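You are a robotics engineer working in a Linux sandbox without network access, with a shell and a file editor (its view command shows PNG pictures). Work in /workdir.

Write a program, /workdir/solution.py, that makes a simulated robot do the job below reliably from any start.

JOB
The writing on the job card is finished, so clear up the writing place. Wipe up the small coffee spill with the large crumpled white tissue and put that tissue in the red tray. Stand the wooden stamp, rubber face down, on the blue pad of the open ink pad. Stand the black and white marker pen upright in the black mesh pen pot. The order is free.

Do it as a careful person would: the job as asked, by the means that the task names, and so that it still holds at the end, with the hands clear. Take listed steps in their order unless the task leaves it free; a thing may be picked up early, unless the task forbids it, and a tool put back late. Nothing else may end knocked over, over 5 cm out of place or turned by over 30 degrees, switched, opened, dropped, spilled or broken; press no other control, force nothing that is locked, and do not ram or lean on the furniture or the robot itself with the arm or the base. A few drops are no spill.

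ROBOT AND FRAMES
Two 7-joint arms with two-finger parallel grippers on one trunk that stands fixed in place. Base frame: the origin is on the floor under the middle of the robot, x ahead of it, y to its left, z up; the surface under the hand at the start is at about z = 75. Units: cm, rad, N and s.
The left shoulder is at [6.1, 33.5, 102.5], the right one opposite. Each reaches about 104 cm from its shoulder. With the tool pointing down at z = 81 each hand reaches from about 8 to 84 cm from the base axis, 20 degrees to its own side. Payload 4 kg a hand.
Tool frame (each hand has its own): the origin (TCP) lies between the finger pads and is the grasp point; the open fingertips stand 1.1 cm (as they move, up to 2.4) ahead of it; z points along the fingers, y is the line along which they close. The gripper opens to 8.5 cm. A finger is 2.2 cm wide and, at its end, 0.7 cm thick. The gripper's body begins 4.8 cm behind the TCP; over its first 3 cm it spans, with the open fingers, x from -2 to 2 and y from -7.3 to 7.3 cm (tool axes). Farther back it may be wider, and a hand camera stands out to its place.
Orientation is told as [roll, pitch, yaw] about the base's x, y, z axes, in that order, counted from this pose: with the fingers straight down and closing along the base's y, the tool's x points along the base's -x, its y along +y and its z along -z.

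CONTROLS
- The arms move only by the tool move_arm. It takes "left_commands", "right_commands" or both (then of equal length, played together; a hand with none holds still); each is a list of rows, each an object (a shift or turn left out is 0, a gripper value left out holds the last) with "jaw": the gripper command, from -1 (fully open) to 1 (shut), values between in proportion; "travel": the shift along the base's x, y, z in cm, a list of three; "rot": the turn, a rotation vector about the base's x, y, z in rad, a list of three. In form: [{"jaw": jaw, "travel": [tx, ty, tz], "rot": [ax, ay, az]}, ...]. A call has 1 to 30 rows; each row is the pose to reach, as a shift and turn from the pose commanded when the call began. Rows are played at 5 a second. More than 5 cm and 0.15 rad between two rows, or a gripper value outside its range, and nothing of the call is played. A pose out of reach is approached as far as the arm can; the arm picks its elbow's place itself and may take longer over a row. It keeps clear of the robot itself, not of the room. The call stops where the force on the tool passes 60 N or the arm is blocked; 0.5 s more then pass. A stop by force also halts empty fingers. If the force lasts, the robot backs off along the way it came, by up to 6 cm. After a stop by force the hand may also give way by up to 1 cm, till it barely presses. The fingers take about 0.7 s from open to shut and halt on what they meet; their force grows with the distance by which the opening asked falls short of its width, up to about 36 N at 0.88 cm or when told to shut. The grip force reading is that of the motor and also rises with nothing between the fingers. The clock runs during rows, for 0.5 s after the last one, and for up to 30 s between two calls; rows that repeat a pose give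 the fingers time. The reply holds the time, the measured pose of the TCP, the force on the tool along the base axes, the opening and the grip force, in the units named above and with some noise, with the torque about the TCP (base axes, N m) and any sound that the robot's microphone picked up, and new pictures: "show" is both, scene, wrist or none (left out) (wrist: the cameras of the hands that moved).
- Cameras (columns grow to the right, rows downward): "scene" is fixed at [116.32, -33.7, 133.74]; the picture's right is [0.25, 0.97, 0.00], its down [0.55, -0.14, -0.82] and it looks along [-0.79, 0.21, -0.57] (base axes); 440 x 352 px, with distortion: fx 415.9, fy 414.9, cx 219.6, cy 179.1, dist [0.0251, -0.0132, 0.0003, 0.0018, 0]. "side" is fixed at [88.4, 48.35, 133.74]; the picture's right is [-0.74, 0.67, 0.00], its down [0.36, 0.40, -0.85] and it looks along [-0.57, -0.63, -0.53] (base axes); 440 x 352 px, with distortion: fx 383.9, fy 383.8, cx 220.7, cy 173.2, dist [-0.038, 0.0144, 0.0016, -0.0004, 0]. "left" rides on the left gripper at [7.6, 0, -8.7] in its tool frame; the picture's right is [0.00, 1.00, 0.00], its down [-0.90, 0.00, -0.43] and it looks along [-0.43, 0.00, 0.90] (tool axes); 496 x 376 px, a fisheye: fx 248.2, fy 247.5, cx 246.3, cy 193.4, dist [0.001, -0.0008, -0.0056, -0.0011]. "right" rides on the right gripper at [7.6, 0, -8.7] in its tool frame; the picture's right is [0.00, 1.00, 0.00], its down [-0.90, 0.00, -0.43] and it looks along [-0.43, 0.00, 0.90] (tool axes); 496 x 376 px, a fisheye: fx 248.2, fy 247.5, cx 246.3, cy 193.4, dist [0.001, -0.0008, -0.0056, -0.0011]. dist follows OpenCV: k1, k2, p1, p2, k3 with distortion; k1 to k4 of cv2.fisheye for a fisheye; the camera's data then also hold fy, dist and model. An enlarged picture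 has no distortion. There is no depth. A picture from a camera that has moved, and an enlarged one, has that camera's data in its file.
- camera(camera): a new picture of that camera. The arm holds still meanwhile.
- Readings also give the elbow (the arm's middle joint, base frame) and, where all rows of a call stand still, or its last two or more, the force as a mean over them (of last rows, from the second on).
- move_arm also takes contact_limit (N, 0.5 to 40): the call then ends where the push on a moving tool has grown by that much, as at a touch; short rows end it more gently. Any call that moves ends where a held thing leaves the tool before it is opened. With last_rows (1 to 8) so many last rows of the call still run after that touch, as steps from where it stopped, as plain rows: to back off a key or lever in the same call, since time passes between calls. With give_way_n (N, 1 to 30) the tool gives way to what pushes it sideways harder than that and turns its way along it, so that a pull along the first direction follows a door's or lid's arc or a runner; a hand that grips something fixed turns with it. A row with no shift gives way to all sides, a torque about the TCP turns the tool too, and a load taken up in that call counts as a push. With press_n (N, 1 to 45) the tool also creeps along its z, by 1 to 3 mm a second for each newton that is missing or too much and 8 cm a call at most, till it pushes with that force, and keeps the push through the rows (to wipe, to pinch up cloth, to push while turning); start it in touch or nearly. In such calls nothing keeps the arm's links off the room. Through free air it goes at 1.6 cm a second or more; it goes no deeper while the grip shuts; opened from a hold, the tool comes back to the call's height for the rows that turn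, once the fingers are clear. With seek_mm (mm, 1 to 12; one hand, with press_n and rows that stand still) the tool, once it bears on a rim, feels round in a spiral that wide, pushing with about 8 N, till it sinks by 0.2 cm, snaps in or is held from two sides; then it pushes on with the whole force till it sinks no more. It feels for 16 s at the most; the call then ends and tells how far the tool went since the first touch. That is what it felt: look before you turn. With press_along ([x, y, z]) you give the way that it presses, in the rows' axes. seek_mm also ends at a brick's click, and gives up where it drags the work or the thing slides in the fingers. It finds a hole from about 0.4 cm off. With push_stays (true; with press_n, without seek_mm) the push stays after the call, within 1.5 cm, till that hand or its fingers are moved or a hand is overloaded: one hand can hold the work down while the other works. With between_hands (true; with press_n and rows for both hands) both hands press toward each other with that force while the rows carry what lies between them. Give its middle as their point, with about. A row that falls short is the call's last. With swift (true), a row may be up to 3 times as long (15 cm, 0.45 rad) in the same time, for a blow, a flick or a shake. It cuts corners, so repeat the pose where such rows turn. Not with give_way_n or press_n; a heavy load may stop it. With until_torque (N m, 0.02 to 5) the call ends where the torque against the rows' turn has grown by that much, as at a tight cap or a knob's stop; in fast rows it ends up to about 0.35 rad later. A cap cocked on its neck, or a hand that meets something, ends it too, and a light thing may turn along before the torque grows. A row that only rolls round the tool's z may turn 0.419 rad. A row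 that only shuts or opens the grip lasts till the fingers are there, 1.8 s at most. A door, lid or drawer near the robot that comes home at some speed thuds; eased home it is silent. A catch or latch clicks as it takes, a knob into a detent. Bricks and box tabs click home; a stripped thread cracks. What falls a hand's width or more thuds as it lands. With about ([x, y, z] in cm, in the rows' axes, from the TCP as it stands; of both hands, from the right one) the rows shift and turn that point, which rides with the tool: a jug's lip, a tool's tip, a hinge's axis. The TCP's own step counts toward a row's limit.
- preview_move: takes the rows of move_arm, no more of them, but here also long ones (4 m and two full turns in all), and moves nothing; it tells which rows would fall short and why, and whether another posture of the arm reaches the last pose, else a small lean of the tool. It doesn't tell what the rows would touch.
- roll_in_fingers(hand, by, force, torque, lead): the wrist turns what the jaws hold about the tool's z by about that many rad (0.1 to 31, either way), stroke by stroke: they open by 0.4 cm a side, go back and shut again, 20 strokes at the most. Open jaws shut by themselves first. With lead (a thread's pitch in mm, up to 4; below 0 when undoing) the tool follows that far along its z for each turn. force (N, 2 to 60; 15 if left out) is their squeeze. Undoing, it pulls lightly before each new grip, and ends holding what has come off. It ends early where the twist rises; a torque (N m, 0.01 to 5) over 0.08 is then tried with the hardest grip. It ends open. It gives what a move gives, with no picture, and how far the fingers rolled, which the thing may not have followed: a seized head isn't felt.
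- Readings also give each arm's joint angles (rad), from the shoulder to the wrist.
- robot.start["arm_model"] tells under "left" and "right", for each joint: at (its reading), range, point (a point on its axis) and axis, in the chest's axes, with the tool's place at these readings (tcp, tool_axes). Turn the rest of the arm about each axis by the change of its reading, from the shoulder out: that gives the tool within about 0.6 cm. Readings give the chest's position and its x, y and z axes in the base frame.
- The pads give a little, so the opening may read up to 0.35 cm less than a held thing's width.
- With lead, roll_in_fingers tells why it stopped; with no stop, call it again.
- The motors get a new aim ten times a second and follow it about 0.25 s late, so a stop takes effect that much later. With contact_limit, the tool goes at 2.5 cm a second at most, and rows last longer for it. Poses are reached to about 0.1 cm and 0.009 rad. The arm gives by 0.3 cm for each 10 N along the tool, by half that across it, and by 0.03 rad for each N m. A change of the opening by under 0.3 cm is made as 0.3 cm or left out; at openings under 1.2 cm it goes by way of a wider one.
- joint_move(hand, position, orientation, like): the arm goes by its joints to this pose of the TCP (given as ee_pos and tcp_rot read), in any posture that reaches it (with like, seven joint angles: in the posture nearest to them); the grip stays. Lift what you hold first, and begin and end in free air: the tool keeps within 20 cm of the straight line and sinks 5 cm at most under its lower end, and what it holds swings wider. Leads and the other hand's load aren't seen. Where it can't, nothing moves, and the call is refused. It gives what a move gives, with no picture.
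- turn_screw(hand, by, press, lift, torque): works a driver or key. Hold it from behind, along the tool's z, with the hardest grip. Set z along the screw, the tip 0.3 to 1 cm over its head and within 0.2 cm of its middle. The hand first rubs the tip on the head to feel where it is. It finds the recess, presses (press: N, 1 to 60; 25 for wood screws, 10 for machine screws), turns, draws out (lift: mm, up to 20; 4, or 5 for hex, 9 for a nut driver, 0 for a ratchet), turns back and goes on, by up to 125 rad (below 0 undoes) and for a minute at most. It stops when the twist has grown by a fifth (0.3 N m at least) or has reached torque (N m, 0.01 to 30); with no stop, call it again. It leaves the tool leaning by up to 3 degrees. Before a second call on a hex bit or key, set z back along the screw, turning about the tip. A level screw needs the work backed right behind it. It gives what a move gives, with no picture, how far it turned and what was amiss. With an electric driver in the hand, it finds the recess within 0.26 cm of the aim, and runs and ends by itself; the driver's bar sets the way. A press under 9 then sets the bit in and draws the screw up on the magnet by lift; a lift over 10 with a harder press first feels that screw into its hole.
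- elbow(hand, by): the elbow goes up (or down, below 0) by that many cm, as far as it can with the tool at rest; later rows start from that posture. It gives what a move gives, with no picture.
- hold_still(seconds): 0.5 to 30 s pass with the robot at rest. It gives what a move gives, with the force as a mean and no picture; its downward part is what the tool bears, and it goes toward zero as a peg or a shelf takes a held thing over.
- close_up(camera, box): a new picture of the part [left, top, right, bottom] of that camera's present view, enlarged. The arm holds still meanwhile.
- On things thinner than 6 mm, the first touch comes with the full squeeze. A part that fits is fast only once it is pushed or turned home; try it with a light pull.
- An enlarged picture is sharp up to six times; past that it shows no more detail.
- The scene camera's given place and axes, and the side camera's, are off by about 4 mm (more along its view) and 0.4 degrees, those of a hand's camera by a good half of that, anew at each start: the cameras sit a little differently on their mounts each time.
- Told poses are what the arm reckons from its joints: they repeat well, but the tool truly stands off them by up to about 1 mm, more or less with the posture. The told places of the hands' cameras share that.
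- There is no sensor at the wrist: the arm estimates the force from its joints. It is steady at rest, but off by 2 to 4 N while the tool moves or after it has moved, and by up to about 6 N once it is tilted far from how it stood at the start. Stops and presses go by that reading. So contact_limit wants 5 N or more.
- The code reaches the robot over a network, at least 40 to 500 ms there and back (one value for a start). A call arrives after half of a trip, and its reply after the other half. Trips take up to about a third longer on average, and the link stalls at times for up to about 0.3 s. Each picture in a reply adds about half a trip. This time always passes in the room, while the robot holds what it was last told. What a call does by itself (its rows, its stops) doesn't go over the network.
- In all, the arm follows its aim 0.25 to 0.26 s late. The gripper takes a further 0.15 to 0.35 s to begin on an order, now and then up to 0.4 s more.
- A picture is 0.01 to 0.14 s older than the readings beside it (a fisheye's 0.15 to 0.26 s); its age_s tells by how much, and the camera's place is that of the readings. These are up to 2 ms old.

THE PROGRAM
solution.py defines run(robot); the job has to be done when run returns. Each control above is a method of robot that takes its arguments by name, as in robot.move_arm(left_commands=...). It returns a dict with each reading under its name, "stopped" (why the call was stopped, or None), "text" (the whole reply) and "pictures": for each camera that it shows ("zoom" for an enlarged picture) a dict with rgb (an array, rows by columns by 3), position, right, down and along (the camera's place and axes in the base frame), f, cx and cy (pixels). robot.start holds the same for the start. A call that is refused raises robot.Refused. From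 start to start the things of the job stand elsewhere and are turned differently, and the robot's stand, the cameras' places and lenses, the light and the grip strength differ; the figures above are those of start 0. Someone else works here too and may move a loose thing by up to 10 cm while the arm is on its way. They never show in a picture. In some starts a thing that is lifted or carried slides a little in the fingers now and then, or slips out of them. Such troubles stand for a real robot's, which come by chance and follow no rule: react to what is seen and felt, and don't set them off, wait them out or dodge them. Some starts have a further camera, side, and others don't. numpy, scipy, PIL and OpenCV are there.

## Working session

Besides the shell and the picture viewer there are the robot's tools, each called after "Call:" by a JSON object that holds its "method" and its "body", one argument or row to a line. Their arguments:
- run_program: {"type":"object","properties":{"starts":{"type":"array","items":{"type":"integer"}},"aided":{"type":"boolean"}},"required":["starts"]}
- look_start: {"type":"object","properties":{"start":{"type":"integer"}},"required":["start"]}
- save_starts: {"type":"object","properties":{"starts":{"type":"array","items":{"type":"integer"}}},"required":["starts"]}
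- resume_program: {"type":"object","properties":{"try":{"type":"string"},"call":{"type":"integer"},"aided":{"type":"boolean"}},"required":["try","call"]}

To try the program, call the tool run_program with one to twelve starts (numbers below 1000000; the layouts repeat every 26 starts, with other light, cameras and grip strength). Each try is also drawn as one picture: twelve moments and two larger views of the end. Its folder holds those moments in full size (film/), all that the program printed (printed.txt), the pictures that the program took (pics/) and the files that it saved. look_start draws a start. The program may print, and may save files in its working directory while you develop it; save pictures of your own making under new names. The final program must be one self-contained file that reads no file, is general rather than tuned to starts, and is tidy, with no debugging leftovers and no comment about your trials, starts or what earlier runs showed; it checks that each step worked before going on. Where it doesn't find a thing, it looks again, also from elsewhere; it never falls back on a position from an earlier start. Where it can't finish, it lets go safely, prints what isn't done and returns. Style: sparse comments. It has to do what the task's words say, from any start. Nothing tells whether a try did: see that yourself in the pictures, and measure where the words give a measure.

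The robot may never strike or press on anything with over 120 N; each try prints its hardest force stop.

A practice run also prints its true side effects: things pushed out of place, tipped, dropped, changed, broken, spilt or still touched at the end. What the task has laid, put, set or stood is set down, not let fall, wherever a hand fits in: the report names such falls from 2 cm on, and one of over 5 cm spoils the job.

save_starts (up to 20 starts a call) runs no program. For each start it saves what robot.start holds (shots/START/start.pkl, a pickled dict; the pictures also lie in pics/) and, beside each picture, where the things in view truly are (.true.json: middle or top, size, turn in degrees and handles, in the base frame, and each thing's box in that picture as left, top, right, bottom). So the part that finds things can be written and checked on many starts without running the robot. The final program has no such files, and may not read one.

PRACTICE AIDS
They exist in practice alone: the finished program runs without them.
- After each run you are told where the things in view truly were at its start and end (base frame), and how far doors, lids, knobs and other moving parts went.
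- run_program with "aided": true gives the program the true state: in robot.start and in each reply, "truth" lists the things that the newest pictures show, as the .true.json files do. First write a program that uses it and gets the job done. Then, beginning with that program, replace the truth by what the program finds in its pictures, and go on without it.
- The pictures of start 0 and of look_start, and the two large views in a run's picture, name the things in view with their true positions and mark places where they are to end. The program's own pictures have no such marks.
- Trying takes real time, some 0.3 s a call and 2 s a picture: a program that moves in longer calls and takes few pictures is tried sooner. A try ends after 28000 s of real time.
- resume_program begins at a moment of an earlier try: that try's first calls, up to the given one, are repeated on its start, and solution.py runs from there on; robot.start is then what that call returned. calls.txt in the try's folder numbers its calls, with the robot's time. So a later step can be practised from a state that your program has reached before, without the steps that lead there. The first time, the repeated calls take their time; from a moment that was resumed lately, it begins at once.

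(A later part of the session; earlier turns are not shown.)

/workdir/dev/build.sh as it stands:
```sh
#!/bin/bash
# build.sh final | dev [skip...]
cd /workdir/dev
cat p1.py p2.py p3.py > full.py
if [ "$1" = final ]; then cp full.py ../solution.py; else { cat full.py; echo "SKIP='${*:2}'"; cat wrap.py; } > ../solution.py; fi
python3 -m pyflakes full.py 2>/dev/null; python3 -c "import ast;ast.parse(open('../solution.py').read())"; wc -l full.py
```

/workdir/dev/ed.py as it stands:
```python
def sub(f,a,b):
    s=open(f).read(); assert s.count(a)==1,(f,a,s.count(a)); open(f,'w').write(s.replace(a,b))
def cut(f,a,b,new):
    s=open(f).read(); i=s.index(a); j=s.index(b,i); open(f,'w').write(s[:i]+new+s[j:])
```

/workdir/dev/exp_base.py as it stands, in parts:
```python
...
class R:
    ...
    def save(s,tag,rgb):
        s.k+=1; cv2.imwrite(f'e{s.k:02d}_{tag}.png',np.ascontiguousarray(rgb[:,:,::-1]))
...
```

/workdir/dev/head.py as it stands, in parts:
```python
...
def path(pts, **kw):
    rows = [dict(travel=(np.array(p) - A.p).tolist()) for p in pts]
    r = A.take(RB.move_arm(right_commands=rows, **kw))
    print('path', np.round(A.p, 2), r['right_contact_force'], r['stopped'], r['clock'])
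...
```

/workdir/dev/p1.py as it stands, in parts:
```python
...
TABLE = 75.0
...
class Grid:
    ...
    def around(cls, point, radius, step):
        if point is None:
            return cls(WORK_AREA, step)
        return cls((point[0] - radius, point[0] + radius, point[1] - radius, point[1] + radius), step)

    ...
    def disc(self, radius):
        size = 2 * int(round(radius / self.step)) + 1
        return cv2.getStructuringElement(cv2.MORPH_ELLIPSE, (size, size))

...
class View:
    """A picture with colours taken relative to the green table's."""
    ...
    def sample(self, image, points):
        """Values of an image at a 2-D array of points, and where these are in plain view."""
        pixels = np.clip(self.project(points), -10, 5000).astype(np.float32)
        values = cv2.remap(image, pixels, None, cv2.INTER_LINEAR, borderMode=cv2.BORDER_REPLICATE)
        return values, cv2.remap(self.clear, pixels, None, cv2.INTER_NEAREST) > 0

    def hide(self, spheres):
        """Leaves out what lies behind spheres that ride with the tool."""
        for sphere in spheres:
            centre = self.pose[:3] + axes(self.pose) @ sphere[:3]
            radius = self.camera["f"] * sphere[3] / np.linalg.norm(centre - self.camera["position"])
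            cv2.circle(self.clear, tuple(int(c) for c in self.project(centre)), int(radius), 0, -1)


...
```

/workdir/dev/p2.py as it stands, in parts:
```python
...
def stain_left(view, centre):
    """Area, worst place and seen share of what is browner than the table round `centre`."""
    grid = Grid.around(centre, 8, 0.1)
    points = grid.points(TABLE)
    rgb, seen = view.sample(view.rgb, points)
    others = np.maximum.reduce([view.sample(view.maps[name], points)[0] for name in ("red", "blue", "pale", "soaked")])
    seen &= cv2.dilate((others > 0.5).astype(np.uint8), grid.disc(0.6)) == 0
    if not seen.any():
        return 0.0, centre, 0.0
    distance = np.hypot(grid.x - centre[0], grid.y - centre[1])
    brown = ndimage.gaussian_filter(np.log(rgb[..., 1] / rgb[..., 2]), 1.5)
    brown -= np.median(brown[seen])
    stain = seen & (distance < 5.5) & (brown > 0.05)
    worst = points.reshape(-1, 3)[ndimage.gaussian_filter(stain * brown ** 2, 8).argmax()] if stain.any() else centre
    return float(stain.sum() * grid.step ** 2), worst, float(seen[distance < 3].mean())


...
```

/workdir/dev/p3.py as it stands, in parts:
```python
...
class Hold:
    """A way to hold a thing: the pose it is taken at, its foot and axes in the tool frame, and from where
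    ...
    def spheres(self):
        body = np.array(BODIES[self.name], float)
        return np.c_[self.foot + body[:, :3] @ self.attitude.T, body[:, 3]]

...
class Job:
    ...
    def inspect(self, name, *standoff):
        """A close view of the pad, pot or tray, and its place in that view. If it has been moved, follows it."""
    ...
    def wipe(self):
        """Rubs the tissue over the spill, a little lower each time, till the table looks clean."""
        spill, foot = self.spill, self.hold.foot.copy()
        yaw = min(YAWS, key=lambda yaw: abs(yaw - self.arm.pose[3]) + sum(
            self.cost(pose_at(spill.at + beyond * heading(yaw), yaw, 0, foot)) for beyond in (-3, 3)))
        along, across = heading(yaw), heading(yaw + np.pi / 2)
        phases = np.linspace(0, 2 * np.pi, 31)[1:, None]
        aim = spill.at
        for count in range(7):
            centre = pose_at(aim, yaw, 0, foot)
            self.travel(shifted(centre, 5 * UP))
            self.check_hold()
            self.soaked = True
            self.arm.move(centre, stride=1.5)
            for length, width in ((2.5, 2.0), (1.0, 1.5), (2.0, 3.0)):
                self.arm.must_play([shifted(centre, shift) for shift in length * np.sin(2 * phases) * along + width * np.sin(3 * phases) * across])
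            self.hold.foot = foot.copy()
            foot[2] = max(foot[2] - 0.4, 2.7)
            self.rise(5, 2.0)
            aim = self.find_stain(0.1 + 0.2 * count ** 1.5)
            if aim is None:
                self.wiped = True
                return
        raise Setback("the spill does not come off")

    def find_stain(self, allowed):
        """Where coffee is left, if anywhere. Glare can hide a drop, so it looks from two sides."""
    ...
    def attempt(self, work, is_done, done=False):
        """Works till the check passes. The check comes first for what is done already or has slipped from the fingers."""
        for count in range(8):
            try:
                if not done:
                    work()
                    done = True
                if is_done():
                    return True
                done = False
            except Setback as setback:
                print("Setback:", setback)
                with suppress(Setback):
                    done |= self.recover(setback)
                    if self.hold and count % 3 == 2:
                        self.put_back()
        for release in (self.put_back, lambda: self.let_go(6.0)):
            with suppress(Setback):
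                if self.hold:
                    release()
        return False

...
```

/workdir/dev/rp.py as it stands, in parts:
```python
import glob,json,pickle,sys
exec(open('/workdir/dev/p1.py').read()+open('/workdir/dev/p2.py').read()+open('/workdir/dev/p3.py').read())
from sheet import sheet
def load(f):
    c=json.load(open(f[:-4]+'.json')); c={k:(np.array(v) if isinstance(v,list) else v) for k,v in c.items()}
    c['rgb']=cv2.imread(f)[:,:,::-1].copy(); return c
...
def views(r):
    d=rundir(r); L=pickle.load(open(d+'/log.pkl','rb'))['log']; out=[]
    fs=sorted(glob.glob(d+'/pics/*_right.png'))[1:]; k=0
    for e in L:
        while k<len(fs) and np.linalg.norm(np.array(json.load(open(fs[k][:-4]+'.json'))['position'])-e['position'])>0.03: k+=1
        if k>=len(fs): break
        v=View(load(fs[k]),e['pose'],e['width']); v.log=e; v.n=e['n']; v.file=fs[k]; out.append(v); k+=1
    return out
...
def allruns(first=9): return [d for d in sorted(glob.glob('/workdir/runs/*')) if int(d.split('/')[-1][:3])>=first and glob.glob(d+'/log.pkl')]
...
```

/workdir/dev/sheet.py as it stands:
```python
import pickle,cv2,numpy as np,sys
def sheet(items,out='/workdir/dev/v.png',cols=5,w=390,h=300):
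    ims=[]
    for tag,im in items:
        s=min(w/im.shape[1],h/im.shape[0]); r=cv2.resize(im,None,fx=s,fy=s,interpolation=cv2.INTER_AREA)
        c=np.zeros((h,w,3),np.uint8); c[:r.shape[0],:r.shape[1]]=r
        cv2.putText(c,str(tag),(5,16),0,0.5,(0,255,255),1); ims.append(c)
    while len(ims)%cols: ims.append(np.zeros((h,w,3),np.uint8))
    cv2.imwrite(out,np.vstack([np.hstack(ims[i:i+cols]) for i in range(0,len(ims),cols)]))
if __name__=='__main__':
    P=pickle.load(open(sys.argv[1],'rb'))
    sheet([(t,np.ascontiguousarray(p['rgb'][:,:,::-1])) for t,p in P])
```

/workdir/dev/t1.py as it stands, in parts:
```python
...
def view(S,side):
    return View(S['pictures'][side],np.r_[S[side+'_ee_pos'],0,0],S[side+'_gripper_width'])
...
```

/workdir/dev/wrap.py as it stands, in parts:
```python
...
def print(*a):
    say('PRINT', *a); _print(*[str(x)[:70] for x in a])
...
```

```bash
cd /workdir/dev && cp p2.py p2_v45.py && cp p1.py p1_v45.py && cp p3.py p3_v45.py && cat > st_eval.py <<'E'
exec(open('/workdir/dev/rp.py').read())
import re
from multiprocessing import Pool
def new(view, centre, glint=0.3):
    grid = Grid.around(centre, 8, 0.1)
    points = grid.points(TABLE)
    rgb, seen = view.sample(view.rgb, points)
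    others = np.maximum.reduce([view.sample(view.maps[name], points)[0] for name in ("red", "blue", "pale", "soaked")])
    others = cv2.morphologyEx((others > 0.5).astype(np.uint8), cv2.MORPH_OPEN, grid.disc(glint))
    seen &= cv2.dilate(others, grid.disc(0.6)) == 0
    distance = np.hypot(grid.x - centre[0], grid.y - centre[1])
    brown = ndimage.gaussian_filter(np.log(rgb[..., 1] / rgb[..., 2]), 1.5)
    brown -= np.median(brown[seen])
    stain = seen & (distance < 5.5) & (brown > 0.05)
    return float(stain.sum() * grid.step ** 2), rgb, stain
def one(d):
    txt=open(d+'/log.txt').read()
    ns=[int(m) for m in re.findall(r'\|(\d+)\] stain',txt)]
    sp=re.findall(r'find spill \(([-\d.]+),([-\d.]+),',txt)
    if not ns or not sp: return []
    c=np.array([float(sp[-1][0]),float(sp[-1][1]),TABLE])
    out=[]
    for v in views(d):
        if v.n in ns and v.log['hold']:
            h=Hold.__new__(Hold); h.__dict__.update(v.log['hold']); v.hide(h.spheres())
            o=stain_left(v,c)[0]; n,rgb,st=new(v,c,0.3); n4=new(v,c,0.4)[0]
            raw=v.sample(v.camera['rgb'],Grid.around(c,8,0.1).points(TABLE))[0]
            out.append((d.split('/')[-1],v.n,v.n in ns[-2:],o,n,n4,raw,st))
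    return out
if __name__=='__main__':
    with Pool(4) as p: R=sum(p.map(one,allruns(30)),[])
    pickle.dump(R,open('st_eval.pkl','wb'))
    print(len(R), 'final views', sum(r[2] for r in R))
    for r in R:
        if r[2] and (r[4]>0.05 or r[5]>0.05): print(r[:3],'%.2f %.2f %.2f'%r[3:6])
E
timeout 550 python3 st_eval.py; cd /workdir/runs/045_start208; python3 - <<'E'
import sys; sys.path.insert(0,'/workdir/dev'); 
import os; os.chdir('/workdir/dev')
from st_eval import *
for n in ('075','076','086','088'):
    v=View(load(f'/workdir/runs/045_start208/pics/{n}_right.png'))
    print(n,[round(new(v,np.array([66.,-8,75]),g)[0],2) for g in (0.2,0.3,0.4)])
E
```

```text
85 final views 58
('037_start84', 88, True) 0.00 0.60 0.60
('037_start84', 90, True) 0.00 0.62 0.62
075 [2.33, 2.43, 2.66]
076 [1.13, 1.13, 1.29]
086 [0.29, 0.29, 0.29]
088 [0.0, 0.0, 0.0]
```

```bash
cd /workdir/dev && python3 - <<'E'
from ed import *
import inspect; print(inspect.getsource(sub))
E
python3 - <<'E'
import re
p='/workdir/dev/p2.py'; s=open(p).read()
old="    seen &= cv2.dilate((others > 0.5).astype(np.uint8), grid.disc(0.6)) == 0\n"
new="    others = cv2.morphologyEx((others > 0.5).astype(np.uint8), cv2.MORPH_OPEN, grid.disc(0.3))  # a glint is no thing\n    seen &= cv2.dilate(others, grid.disc(0.6)) == 0\n"
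assert s.count(old)==1; open(p,'w').write(s.replace(old,new))
p='/workdir/dev/p3.py'; s=open(p).read()
old="self.find_stain(0.1 + 0.2 * count ** 1.5)"; new="self.find_stain(0.1 + 0.1 * count ** 2)"
assert s.count(old)==1; open(p,'w').write(s.replace(old,new))
E
./build.sh dev; sed -n '/def take/,/def place_stamp/p' p3.py
```

```text
def sub(f,a,b):
    s=open(f).read(); assert s.count(a)==1,(f,a,s.count(a)); open(f,'w').write(s.replace(a,b))

1321 full.py
    def take(self, name, holds_of, target, opening):
        """Gets a thing into the fingers, in a hold that suits its target."""
        for _ in range(7):
            if self.hold and not self.hold.standoff:
                self.put_back()
            if self.hold:
                return
            place, thing = self.known(target), self.known(name)
            self.things[name] = None
            better = self.roomier(name, thing, holds_of)
            if better:
                self.shift(thing, better, partial(holds_from_above, holds_of), opening)
            else:
                self.grasp(thing, self.choose_hold(holds_of(thing), place), holds_of, opening)
        raise Setback(f"the {name} could not be pinned down")

    def roomier(self, name, thing, holds_of):
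        """A much better way for a fallen thing to lie, if there is one: the marker as it lay at first, the stamp turned."""
        def cost(other):
            end = other.at + 5.5 * heading(other.yaw)
            return min(map(self.hold_cost, holds_of(other))) - 2 * min(self.room.gaps(end[None])[0], end[0] - self.room.near_edge() - 4, 2)
        if thing.lying:
            others = [replace(thing, yaw=thing.yaw + change) for change in np.radians(np.arange(60, 301, 30))]
        elif name == "marker" and self.at_first[name] and apart(thing.at, self.at_first[name].at) > 2:
            others = [self.at_first[name]]
        else:
            return None
        best = min(others, key=cost)
        return best if cost(best) + 6 < cost(thing) else None

    def shift(self, thing, goal, holds_of, opening):
        """Takes a thing so that putting it back lays it as the goal lies."""
        def laying(hold):
            return min(ends, key=lambda end: 30 * np.linalg.norm(end.foot - hold.foot) + self.cost(end.pose)).pose
        ends = holds_of(goal)
        ways = [(hold, laying(hold)) for hold in holds_of(thing)]
        hold = self.first_in_reach([(self.hold_cost(hold) + self.cost(end) + abs(end[3] - hold.pose[3]), hold,
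                                     [shifted(pose, up * UP) for pose in (hold.pose, end) for up in (11, 0, 11)]) for hold, end in ways])
        self.grasp(thing, hold, holds_of, opening)
        if self.hold:
            self.hold.pose = laying(self.hold)

    def grasp(self, thing, hold, holds_of, opening):
        """Nears a thing by stages, then grips and lifts it, unless it turns out to have moved."""
        name = hold.name
        self.things[name] = thing
        self.failed.append(hold.pose)
        view = self.travel(shifted(hold.pose, 11 * UP), opening)
        for near in (False, True):
            if near:
                view = self.arm.move(shifted(hold.pose, 4.5 * UP), stride=0.6, look=True, contact_limit=12)
            seen, planned = self.find(name, [view], self.things[name].at), hold.pose
            if seen:
                hold = min(holds_of(seen), key=lambda other: np.abs(other.pose - planned) @ (0.02, 0.02, 0, 1, 1))
            self.things[name] = seen or Thing(thing.at)
            if not seen or apart(hold.pose, planned) > 2 or np.abs(hold.pose - planned)[3:].max() > 0.3:
                self.failed.pop()
                return
        self.arm.move(np.r_[hold.pose[:2], self.arm.pose[2], hold.pose[3:]], stride=1.5)
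        left = self.arm.feel(hold.pose)
        if left > 1.6:
            raise Setback(f"the hand met something on its way to the {name}")
        if left > 0.5:  # it lies on something low
            self.rise(0.4)
        self.arm.grip(0)
        self.hold = hold
        self.check_hold()
        self.failed.pop()
        self.rise(3, 1.0)
        self.check_hold()
        self.things[name] = None

    def holding(self):
        low, high = HELD_WIDTHS[self.hold.name]
        return low < self.arm.width < high

    def check_hold(self):
        if not self.holding():
            raise Setback(f"the {self.hold.name} is not in the fingers")

    def measure_hold(self, view):
        """Follows a stamp or marker that has slid in the fingers."""
        self.check_hold()
        hold, place, tool = self.hold, view.pose[:3], axes(view.pose)
        if hold.name == "stamp":
            knob = hold.foot + STAMP_KNOB * hold.attitude[:, 2]
            knob, attitude, score = held_stamp(view, place + tool @ knob, tool @ hold.attitude)
            if score > 0.7:
                hold.foot, hold.attitude = tool.T @ (knob - STAMP_KNOB * attitude[:, 2] - place), tool.T @ attitude
        elif hold.name == "marker":
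            angle, tip, score = held_marker(view, MARKER_GRIP, np.linalg.norm(hold.foot - MARKER_GRIP))
            if score > 1.5:
                hold.foot, hold.attitude = tip, turn(0, np.pi + angle)

    def bring(self, target):
        """Carries the load to beside the target, looks at both and moves over it; returns the pose that sets it down."""
        searched = None
        for _ in range(5):
            try:
                standoff, over, planned = self.first_in_reach(self.places(self.hold, self.known(target)))
            except OutOfReach:
                self.unwind()
                self.search(target)
                raise Setback(f"the {target} is out of reach") from None
            view = self.travel(standoff)
            self.measure_hold(view)
            seen = self.find(target, [self.past_load(view)], self.things[target].at) or searched
            if not seen:
                searched = self.search(target)
                continue
            self.things[target] = seen
            place = min((pose for _, pose in self.hold.standing(seen)), key=lambda pose: np.abs(pose - planned)[3:].sum())
            if apart(place, planned) < 2.5 and np.abs(place - planned)[3:].max() < 0.13:
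                self.arm.move(place + over - planned, stride=2.0)
                return place
        raise Setback(f"the {target} could not be pinned down")

    def set_down(self, place, opening, slack):
        """Lowers the load till it stands, at most `slack` below its place, lets go and draws back."""
        left = self.arm.feel(shifted(place, -slack * UP), limit=5)
        self.check_hold()
        if left > max(slack, 0) + 1.5:
            self.rise(3)
            raise Setback(f"the {self.hold.name} met something on its way down")
        self.let_go(opening)

    def let_go(self, opening):
        self.arm.grip(opening)
        self.hold = None
        self.arm.move(shifted(self.arm.pose, -7 * axes(self.arm.pose)[:, 2]), stride=1.2)

    def recover(self, setback):
        """Gets the hand clear after a setback; returns whether the load was lost."""
        self.arm.play([self.arm.pose] * 2)
        lost = self.hold is not None and not self.holding()
        if lost:
            self.things[self.hold.name], self.hold = Thing(np.r_[self.arm.pose[:2], TABLE]), None
        with suppress(Setback):
            if isinstance(setback, OutOfReach):
                self.unwind()
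            elif self.arm.pose[2] < TABLE + 20:
                self.rise(6)
        return lost

    def put_back(self):
        hold = self.hold
        self.travel(shifted(hold.pose, 5 * UP))
        self.check_hold()
        self.arm.feel(shifted(hold.pose, -0.2 * UP))
        self.things[hold.name] = Thing(np.r_[hold.pose[:2], TABLE])
        self.let_go(self.arm.width + 2.5)

    # The stamp

    def place_stamp(self):
```

Call:
{"method": "run_program", "body": {
  "starts": [201,208],
  "aided": true
}}

```text
start 201: the program ran to its end; ended at 278 s after 98 calls; force stops 0; side effects: none; picture: runs/046_start201/film.png
truly, at the start (base frame, cm): large crumpled tissue middle [55.1, 8.1, 76.3], its own corners [[60.7, 7.7, 77.1], [57.2, 6.9, 75.4], [50.2, 9.5, 75.0], [49.9, 9.5, 77.1]], 29% lying open; reject tray top [57.8, -30.0, 75.4], turned -136.0 degrees; rubber stamp middle [34.6, 7.8, 78.9], turned 50.0 degrees; ink pad top [31.7, -27.9, 76.4], turned 2.0 degrees; marker pen middle [45.0, 16.0, 75.9], turned 90.0 degrees; pen pot top [43.7, -41.8, 75.4], turned -5.0 degrees; packing carton right flap middle [62.3, -51.4, 86.3], turned to 5.0 degrees (shut -90.0, open 60.0); pen pot middle [43.7, -41.8, 79.9], turned -5.0 degrees; red reject tray middle [57.8, -30.0, 76.4], turned -136.0 degrees; white tub lid middle [75.0, -30.0, 82.9], turned 90.0 degrees; packing carton back flap middle [52.5, -65.6, 86.8], turned to 4.0 degrees (shut -90.0, open 60.0); flask cup middle [74.0, 30.0, 98.2], turned 90.0 degrees; ink pad middle [31.6, -24.3, 75.8], turned 2.0 degrees; white parts tub middle [75.0, -30.0, 79.0], turned 90.0 degrees; mug middle [69.0, 16.0, 79.7], turned -130.0 degrees; job card middle [45.0, 16.0, 75.0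], turned -94.0 degrees
truly, at the end (base frame, cm): large crumpled tissue middle [58.2, -29.9, 75.9], its own corners [[58.9, -28.4, 75.4], [57.5, -28.9, 75.4], [56.7, -31.0, 75.4], [59.2, -33.3, 76.5]], 12% lying open; reject tray top [57.8, -30.0, 75.4], turned -136.0 degrees; rubber stamp middle [31.6, -28.5, 80.3], turned 9.0 degrees; ink pad top [31.7, -27.9, 76.4], turned 2.0 degrees; marker pen middle [43.7, -42.8, 82.1], turned -95.0 degrees; pen pot top [43.7, -41.8, 75.4], turned -5.0 degrees; pen pot middle [43.7, -41.8, 79.9], turned -5.0 degrees; ink pad middle [31.6, -24.3, 75.8], turned 2.0 degrees; red reject tray middle [57.8, -30.0, 76.4], turned -136.0 degrees; packing carton right flap middle [62.3, -51.4, 86.3], turned to 5.0 degrees (shut -90.0, open 60.0); packing carton back flap middle [52.5, -65.6, 86.8], turned to 4.0 degrees (shut -90.0, open 60.0); clear clip base middle [59.2, 50.9, 75.6], turned -3.0 degrees; clear clip base middle [59.0, 60.1, 75.6], turned 78.0 degrees; clear clip base middle [59.6, 48.1, 75.7], turned 179.0 degrees; clear clip base middle [61.1, 55.1, 75.7], turned -21.0 degrees; clear clip base middle [61.5, 52.5, 75.7], turned 175.0 degrees
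truly, parts that move: packing carton right flap turns from -90 (shut) to 60 (open) degrees: 5 at the start, 5 to 5 on the way, 5 at the end; packing carton back flap turns from -90 (shut) to 60 (open) degrees: 4 at the start, 4 to 4 on the way, 4 at the end; packing carton front flap turns from -90 (shut) to 60 (open) degrees: 6 at the start, 6 to 6 on the way, 6 at the end; packing carton left flap turns from -90 (shut) to 60 (open) degrees: 7 at the start, 7 to 7 on the way, 7 at the end
Setback: stopped in row 10 (right hand): the held thing left the tool; the comm
The writing place is cleared.

start 208: the program ran to its end; ended at 216 s after 85 calls; force stops 0; side effects: none; picture: runs/046_start208/film.png
truly, at the start (base frame, cm): large crumpled tissue middle [60.1, 3.2, 76.3], its own corners [[65.7, 2.7, 77.1], [62.2, 1.9, 75.4], [55.2, 4.5, 75.0], [54.9, 4.6, 77.1]], 29% lying open; reject tray top [64.0, -39.2, 75.4], turned 0.0 degrees; rubber stamp middle [37.5, 11.5, 78.9], turned 76.0 degrees; ink pad top [50.3, -18.5, 76.4], turned 100.0 degrees; marker pen middle [50.0, 11.0, 75.9], turned 90.0 degrees; pen pot top [49.4, -41.0, 75.4], turned 133.0 degrees; pen pot middle [49.4, -41.0, 79.9], turned 133.0 degrees; job card middle [50.0, 11.0, 75.0], turned -94.0 degrees; flask cup middle [79.0, 25.0, 98.2], turned 90.0 degrees; ink pad middle [46.7, -19.1, 75.8], turned 100.0 degrees; mug middle [74.0, 11.0, 79.7], turned -130.0 degrees; vacuum flask middle [79.0, 25.0, 87.6], turned 90.0 degrees; red reject tray middle [64.0, -39.2, 76.4], turned 0.0 degrees; packing carton right flap middle [67.3, -56.3, 86.3], turned to 5.0 degrees (shut -90.0, open 60.0); white tub lid middle [80.0, -35.0, 82.9], turned 90.0 degrees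; white parts tub middle [80.0, -35.0, 79.0], turned 90.0 degrees
truly, at the end (base frame, cm): large crumpled tissue middle [64.4, -40.0, 75.7], its own corners [[66.8, -38.8, 75.5], [64.6, -39.6, 75.6], [63.0, -39.3, 75.4], [61.7, -42.3, 77.0]], 17% lying open; reject tray top [64.0, -39.2, 75.4], turned 0.0 degrees; rubber stamp middle [50.3, -18.5, 80.3], turned 100.0 degrees; ink pad top [50.3, -18.5, 76.4], turned 100.0 degrees; marker pen middle [49.4, -41.6, 82.1], turned -94.0 degrees; pen pot top [49.4, -41.0, 75.4], turned 133.0 degrees; pen pot middle [49.4, -41.0, 79.9], turned 133.0 degrees; packing carton right flap middle [67.3, -56.3, 86.3], turned to 5.0 degrees (shut -90.0, open 60.0); red reject tray middle [64.0, -39.2, 76.4], turned 0.0 degrees; ink pad middle [46.7, -19.1, 75.8], turned 100.0 degrees; packing carton back flap middle [57.5, -70.5, 86.8], turned to 4.0 degrees (shut -90.0, open 60.0); white tub lid middle [80.0, -35.0, 82.9], turned 90.0 degrees; clear clip base middle [64.0, 55.1, 75.6], turned 78.0 degrees; clear clip base middle [64.2, 46.0, 75.6], turned -3.0 degrees; white parts tub middle [80.0, -35.0, 79.0], turned 90.0 degrees
truly, parts that move: packing carton right flap turns from -90 (shut) to 60 (open) degrees: 5 at the start, 5 to 5 on the way, 5 at the end; packing carton back flap turns from -90 (shut) to 60 (open) degrees: 4 at the start, 4 to 4 on the way, 4 at the end; packing carton front flap turns from -90 (shut) to 60 (open) degrees: 6 at the start, 6 to 6 on the way, 6 at the end; packing carton left flap turns from -90 (shut) to 60 (open) degrees: 7 at the start, 7 to 7 on the way, 7 at the end
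Setback: the marker is not in the fingers
The writing place is cleared.
```

```bash
cd /workdir/dev && cut -c1-170 ../runs/046_start201/log.txt | grep -v "find \(pad\|pot\|tray\|card\)" | head -90; echo; grep -n "stain\|PRINT\|grip\|TRUTH" ../runs/046_start208/log.txt | cut -c1-170; python3 - <<'E'
from PIL import Image, ImageDraw
import glob
fs=sorted(glob.glob('/workdir/runs/045_start201/pics/*_right.png'))
print([f.split('/')[-1][:3] for f in fs])
fs=fs[4:44]
W,H=248,188
s=Image.new('RGB',(W*8,H*5))
for i,f in enumerate(fs):
    a=Image.open(f).convert('RGB').resize((W,H)); ImageDraw.Draw(a).text((4,4),f.split('/')[-1][:3],fill='yellow'); s.paste(a,(W*(i%8),H*(i//8)))
s.save('/workdir/dev/v.png')
E
```

```text
[29|6] find stamp (34.2,7.4,81.4) y49 s0.84   err (-0.4,-0.4) -1d
[29|6] find marker (44.5,15.9,75.9) y90 s0.79   err (-0.5,-0.1) 0d
[29|6] find tissue (54.8,7.8,76.4) y175 s0.87  (10.0,2.4) err (-0.3,-0.3)
[29|6] find spill (62.7,-5.1,75.0) y0 s1.00   
[29|6] CHECK marker_first False {'centre': [45.0, 16.0, 75.9], 'tilt': 0, 'yaw': 90.0}
[29|7] plan 7.0 (34,7,81)(0,14) (31,-28,83)(-48,14)
[35|8] find stamp (34.5,7.6,81.4) y51 s0.86   err (-0.1,-0.2) 1d
[39|9] find stamp (34.5,7.6,81.4) y49 s0.86   err (-0.1,-0.2) -1d
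[46|12] grip 0 -> 3.12 at (34.58,7.60,81.53)
[47|14] plan 1.9 (31,-28,83)(-48,14)
[50|15]   stop: stopped in row 10 (right hand): the held thing left the tool; the commanded pose [34.83, -6.2, 98.57] [-0.1, -0.4, -0.5] 0.0
[50|15] PRINT Setback: stopped in row 10 (right hand): the held thing left the tool; the commanded pose is now the measured one
[54|17] find stamp (34.2,-12.8,76.6) y153 s0.79 side  err (1.7,-0.9) -90d
[54|17] CHECK stamp_is_on_pad False {'centre': [32.5, -11.9, 76.6], 'tilt': 89, 'yaw': -117.0}
[54|17] ROOMIER stamp (34.2,-12.8,76.6) 333
[54|18] plan 3.2 (34,-13,78)(-27,0) (34,-13,89)(-207,0)
[57|19] find stamp (34.2,-13.0,76.6) y514 s0.79 side  err (1.7,-1.1) -89d
[61|20] find stamp (34.3,-13.0,76.6) y514 s0.76 side  err (1.8,-1.1) -89d
[68|23] grip 0 -> 3.16 at (34.23,-13.01,77.60)
[84|28] grip 5.66 -> 5.73 at (34.16,-12.76,77.57)
[87|30] find stamp (34.5,-12.6,76.6) y333 s0.69 side  err (-1.5,1.1) -89d
[87|31] plan 1.8 (34,-12,78)(-207,45) (32,-29,84)(-268,-45)
[91|32] find stamp (34.3,-12.6,76.6) y334 s0.77 side  err (-1.7,1.1) -88d
[95|33] find stamp (34.2,-12.7,76.6) y334 s0.74 side  err (-1.8,1.0) -88d
[101|36] grip 0 -> 3.12 at (33.67,-12.39,77.60)
[103|38] plan 1.6 (32,-29,84)(-268,-45)
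[110|39] held stamp w 3.12 foot (31.6,-28.8,80.8) tilt 0 T [31.5, -28.9, 85.2] tilt 4 foot [81.1, 89.4]
[117|43] grip 7.0 -> 6.96 at (31.96,-29.25,83.22)
[122|45] find stamp (31.8,-28.7,82.8) y9 s0.86   err (0.2,-0.2) -0d
[122|45] CHECK stamp_is_on_pad True {'centre': [31.6, -28.5, 80.3], 'tilt': 0, 'yaw': 9.0}
[122|46] plan 3.5 (45,13,78)(-90,45) (43,-42,85)(-90,-45)
[129|47] find marker (44.7,15.8,75.9) y90 s0.78   err (-0.3,-0.2) 0d
[133|48] find marker (44.8,15.9,75.9) y90 s0.77   err (-0.2,-0.1) 0d
[140|51] grip 0 -> 1.68 at (44.79,12.94,77.62)
[141|53] plan 0.9 (43,-42,85)(-90,-45)
[148|54] held_marker 40 free 8.7 -> 8.6 s2.58
[148|54] held marker w 1.68 foot (43.4,-39.5,87.4) tilt 5 T [43.5, -39.4, 93.9] tilt 93 foot [87.1, 100.7]
[158|58] grip 2.7800000000000002 -> 2.76 at (43.56,-41.52,85.38)
[162|60] find marker None 
[166|61] CHECK marker_is_in_pot True {'centre': [43.7, -42.8, 82.1], 'tilt': 90, 'yaw': -95.0}
[169|62] find spill (63.0,-4.5,75.0) y0 s1.00   
[169|63] plan 2.7 (51,8,78)(-185,30) (62,-4,79)(-180,0)
[174|64] find tissue (55.4,8.2,76.4) y169 s0.95  (10.4,2.6) err (0.3,0.1)
[178|65] find tissue (55.4,8.2,76.4) y168 s0.93  (10.4,2.6) err (0.3,0.1)
[185|68] grip 0 -> 0.15 at (51.33,9.03,78.06)
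[212|76] plan 14.0 (59,-13,89)(-195,0)
[215|77] stain 1.07 (63.1,-3.7,75.0) 1.00
[241|84] plan 14.0 (59,-13,89)(-195,0)
[244|85] stain 0.00 (63.0,-4.5,75.0) 1.00
[244|86] plan 16.9 (61,5,89)(-180,0)
[247|87] stain 0.00 (63.0,-4.5,75.0) 1.00
[247|88] plan 0.4 (57,-31,79)(-135,0)
[252|89] held tissue w 0.15 foot (64.0,-38.3,86.4) tilt 0 T [63.2, -39.0, 87.0] tilt None foot None
[262|92] grip 4.0 -> 3.96 at (56.88,-30.07,79.25)
[266|93] in tray? True ([58.2, -29.9, 75.9], 'local', '(0.3,-0.8,0.5)', 'top', 77.7)
[268|94] in tray? True ([58.2, -29.9, 75.9], 'local', '(0.2,-0.4,0.5)', 'top', 77.7)
[268|94] CHECK tissue_is_in_tray True {'centre': [58.2, -29.9, 75.9]}
[271|95] find stamp (31.6,-28.4,82.8) y13 s0.86   err (0.0,0.1) 4d
[271|95] CHECK stamp_is_on_pad True {'centre': [31.6, -28.5, 80.3], 'tilt': 0, 'yaw': 9.0}
[274|96] find marker None 
[277|97] CHECK marker_is_in_pot True {'centre': [43.7, -42.8, 82.1], 'tilt': 90, 'yaw': -95.0}
[278|98] PRINT The writing place is cleared.

13:[29|12] grip 0 -> 3.16 at (37.17,11.67,81.56)
17:[42|19] grip 7.0 -> 6.96 at (49.96,-18.45,82.94)
24:[60|27] grip 0 -> 1.68 at (49.85,8.23,77.65)
25:[61|28] PRINT Setback: the marker is not in the fingers
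35:[88|39] grip 0 -> 1.68 at (49.83,7.53,77.65)
40:[105|46] grip 2.7800000000000002 -> 2.76 at (49.29,-40.24,85.24)
49:[130|56] grip 0 -> 0.16 at (56.96,4.08,78.23)
51:[159|65] stain 0.27 (68.7,-8.8,75.0) 1.00
53:[187|73] stain 0.00 (68.1,-9.4,75.0) 1.00
55:[190|75] stain 0.00 (68.1,-9.4,75.0) 1.00
59:[203|80] grip 4.0 -> 3.96 at (63.50,-39.34,79.27)
70:[216|85] PRINT The writing place is cleared.
['000', '006', '007', '008', '011', '013', '021', '025', '026', '029', '030', '040', '048', '051', '053', '061', '064', '066', '067', '070', '071', '080', '081', '083', '085', '086', '095', '096', '097', '100', '101', '108', '114', '115', '116', '128', '129', '135', '147', '149', '158', '160', '162', '167', '168', '169', '170']
```

View /workdir/dev/v.png

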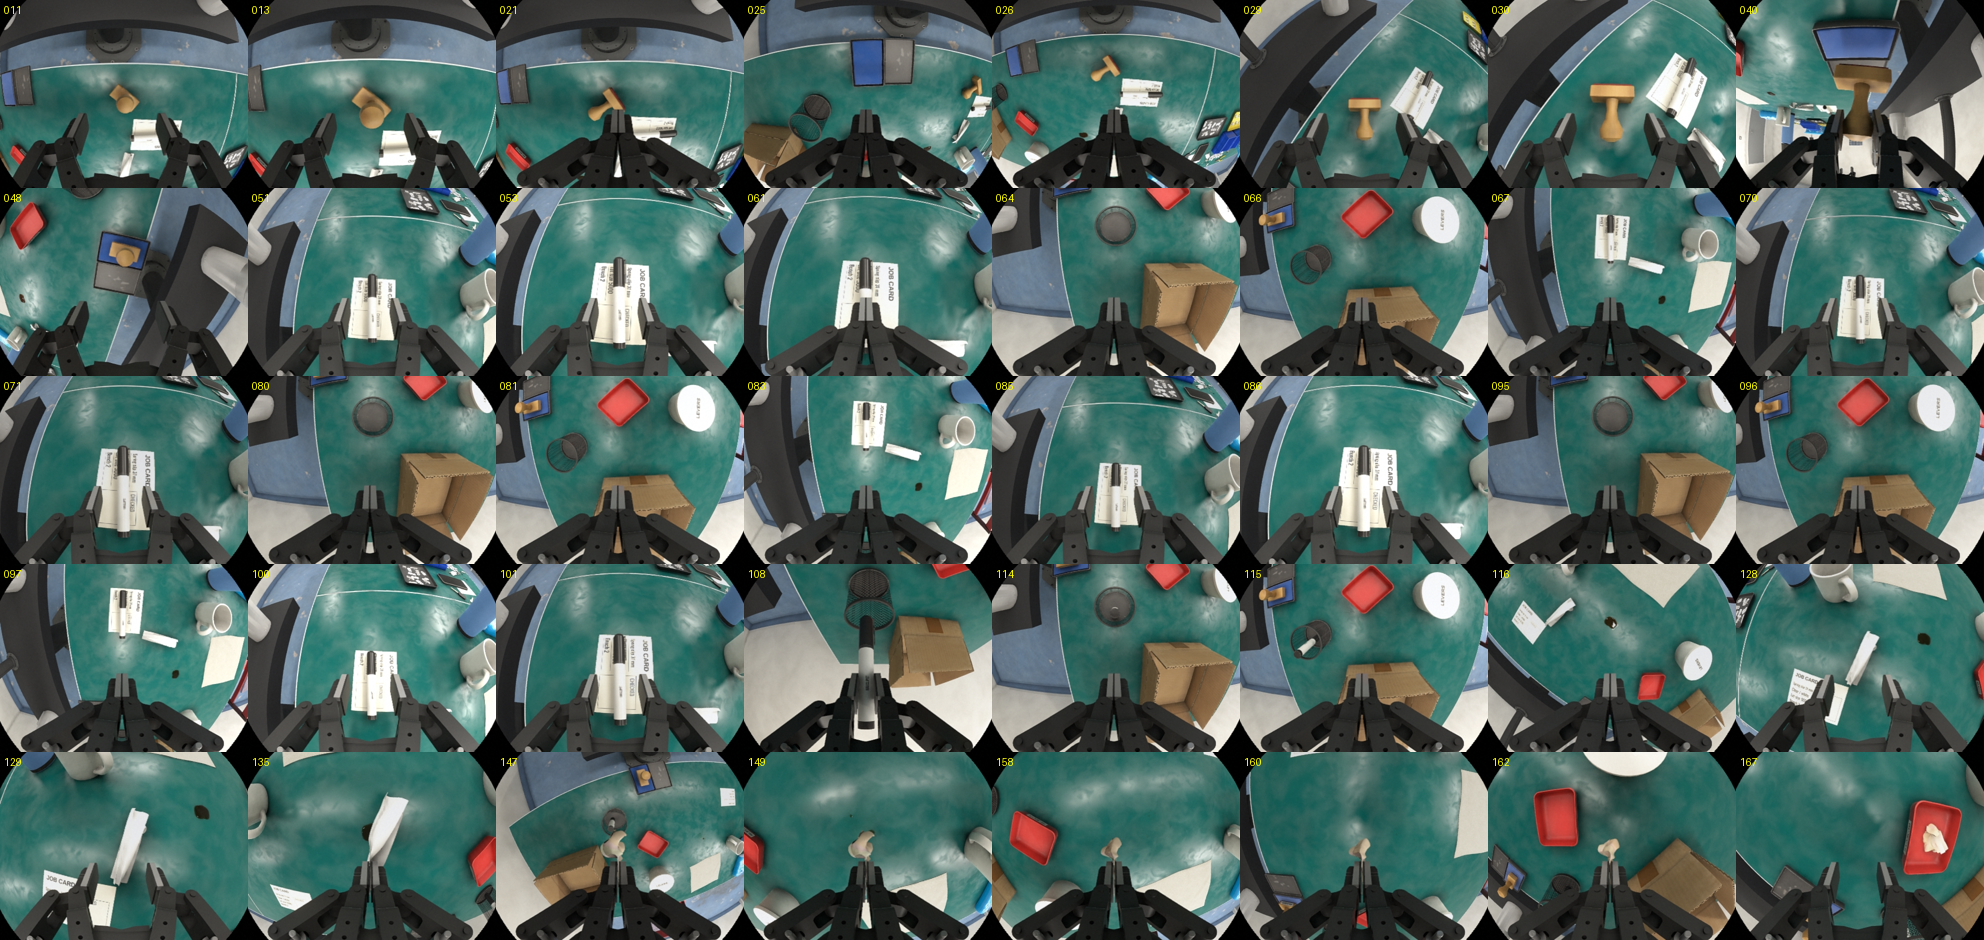

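```bash
cd /workdir/dev && python3 - <<'E'
from ed import *
sub('p3.py','for count in range(8):','for count in range(12):')
E
./build.sh dev tissue drop:st
```

```text
1321 full.py
```

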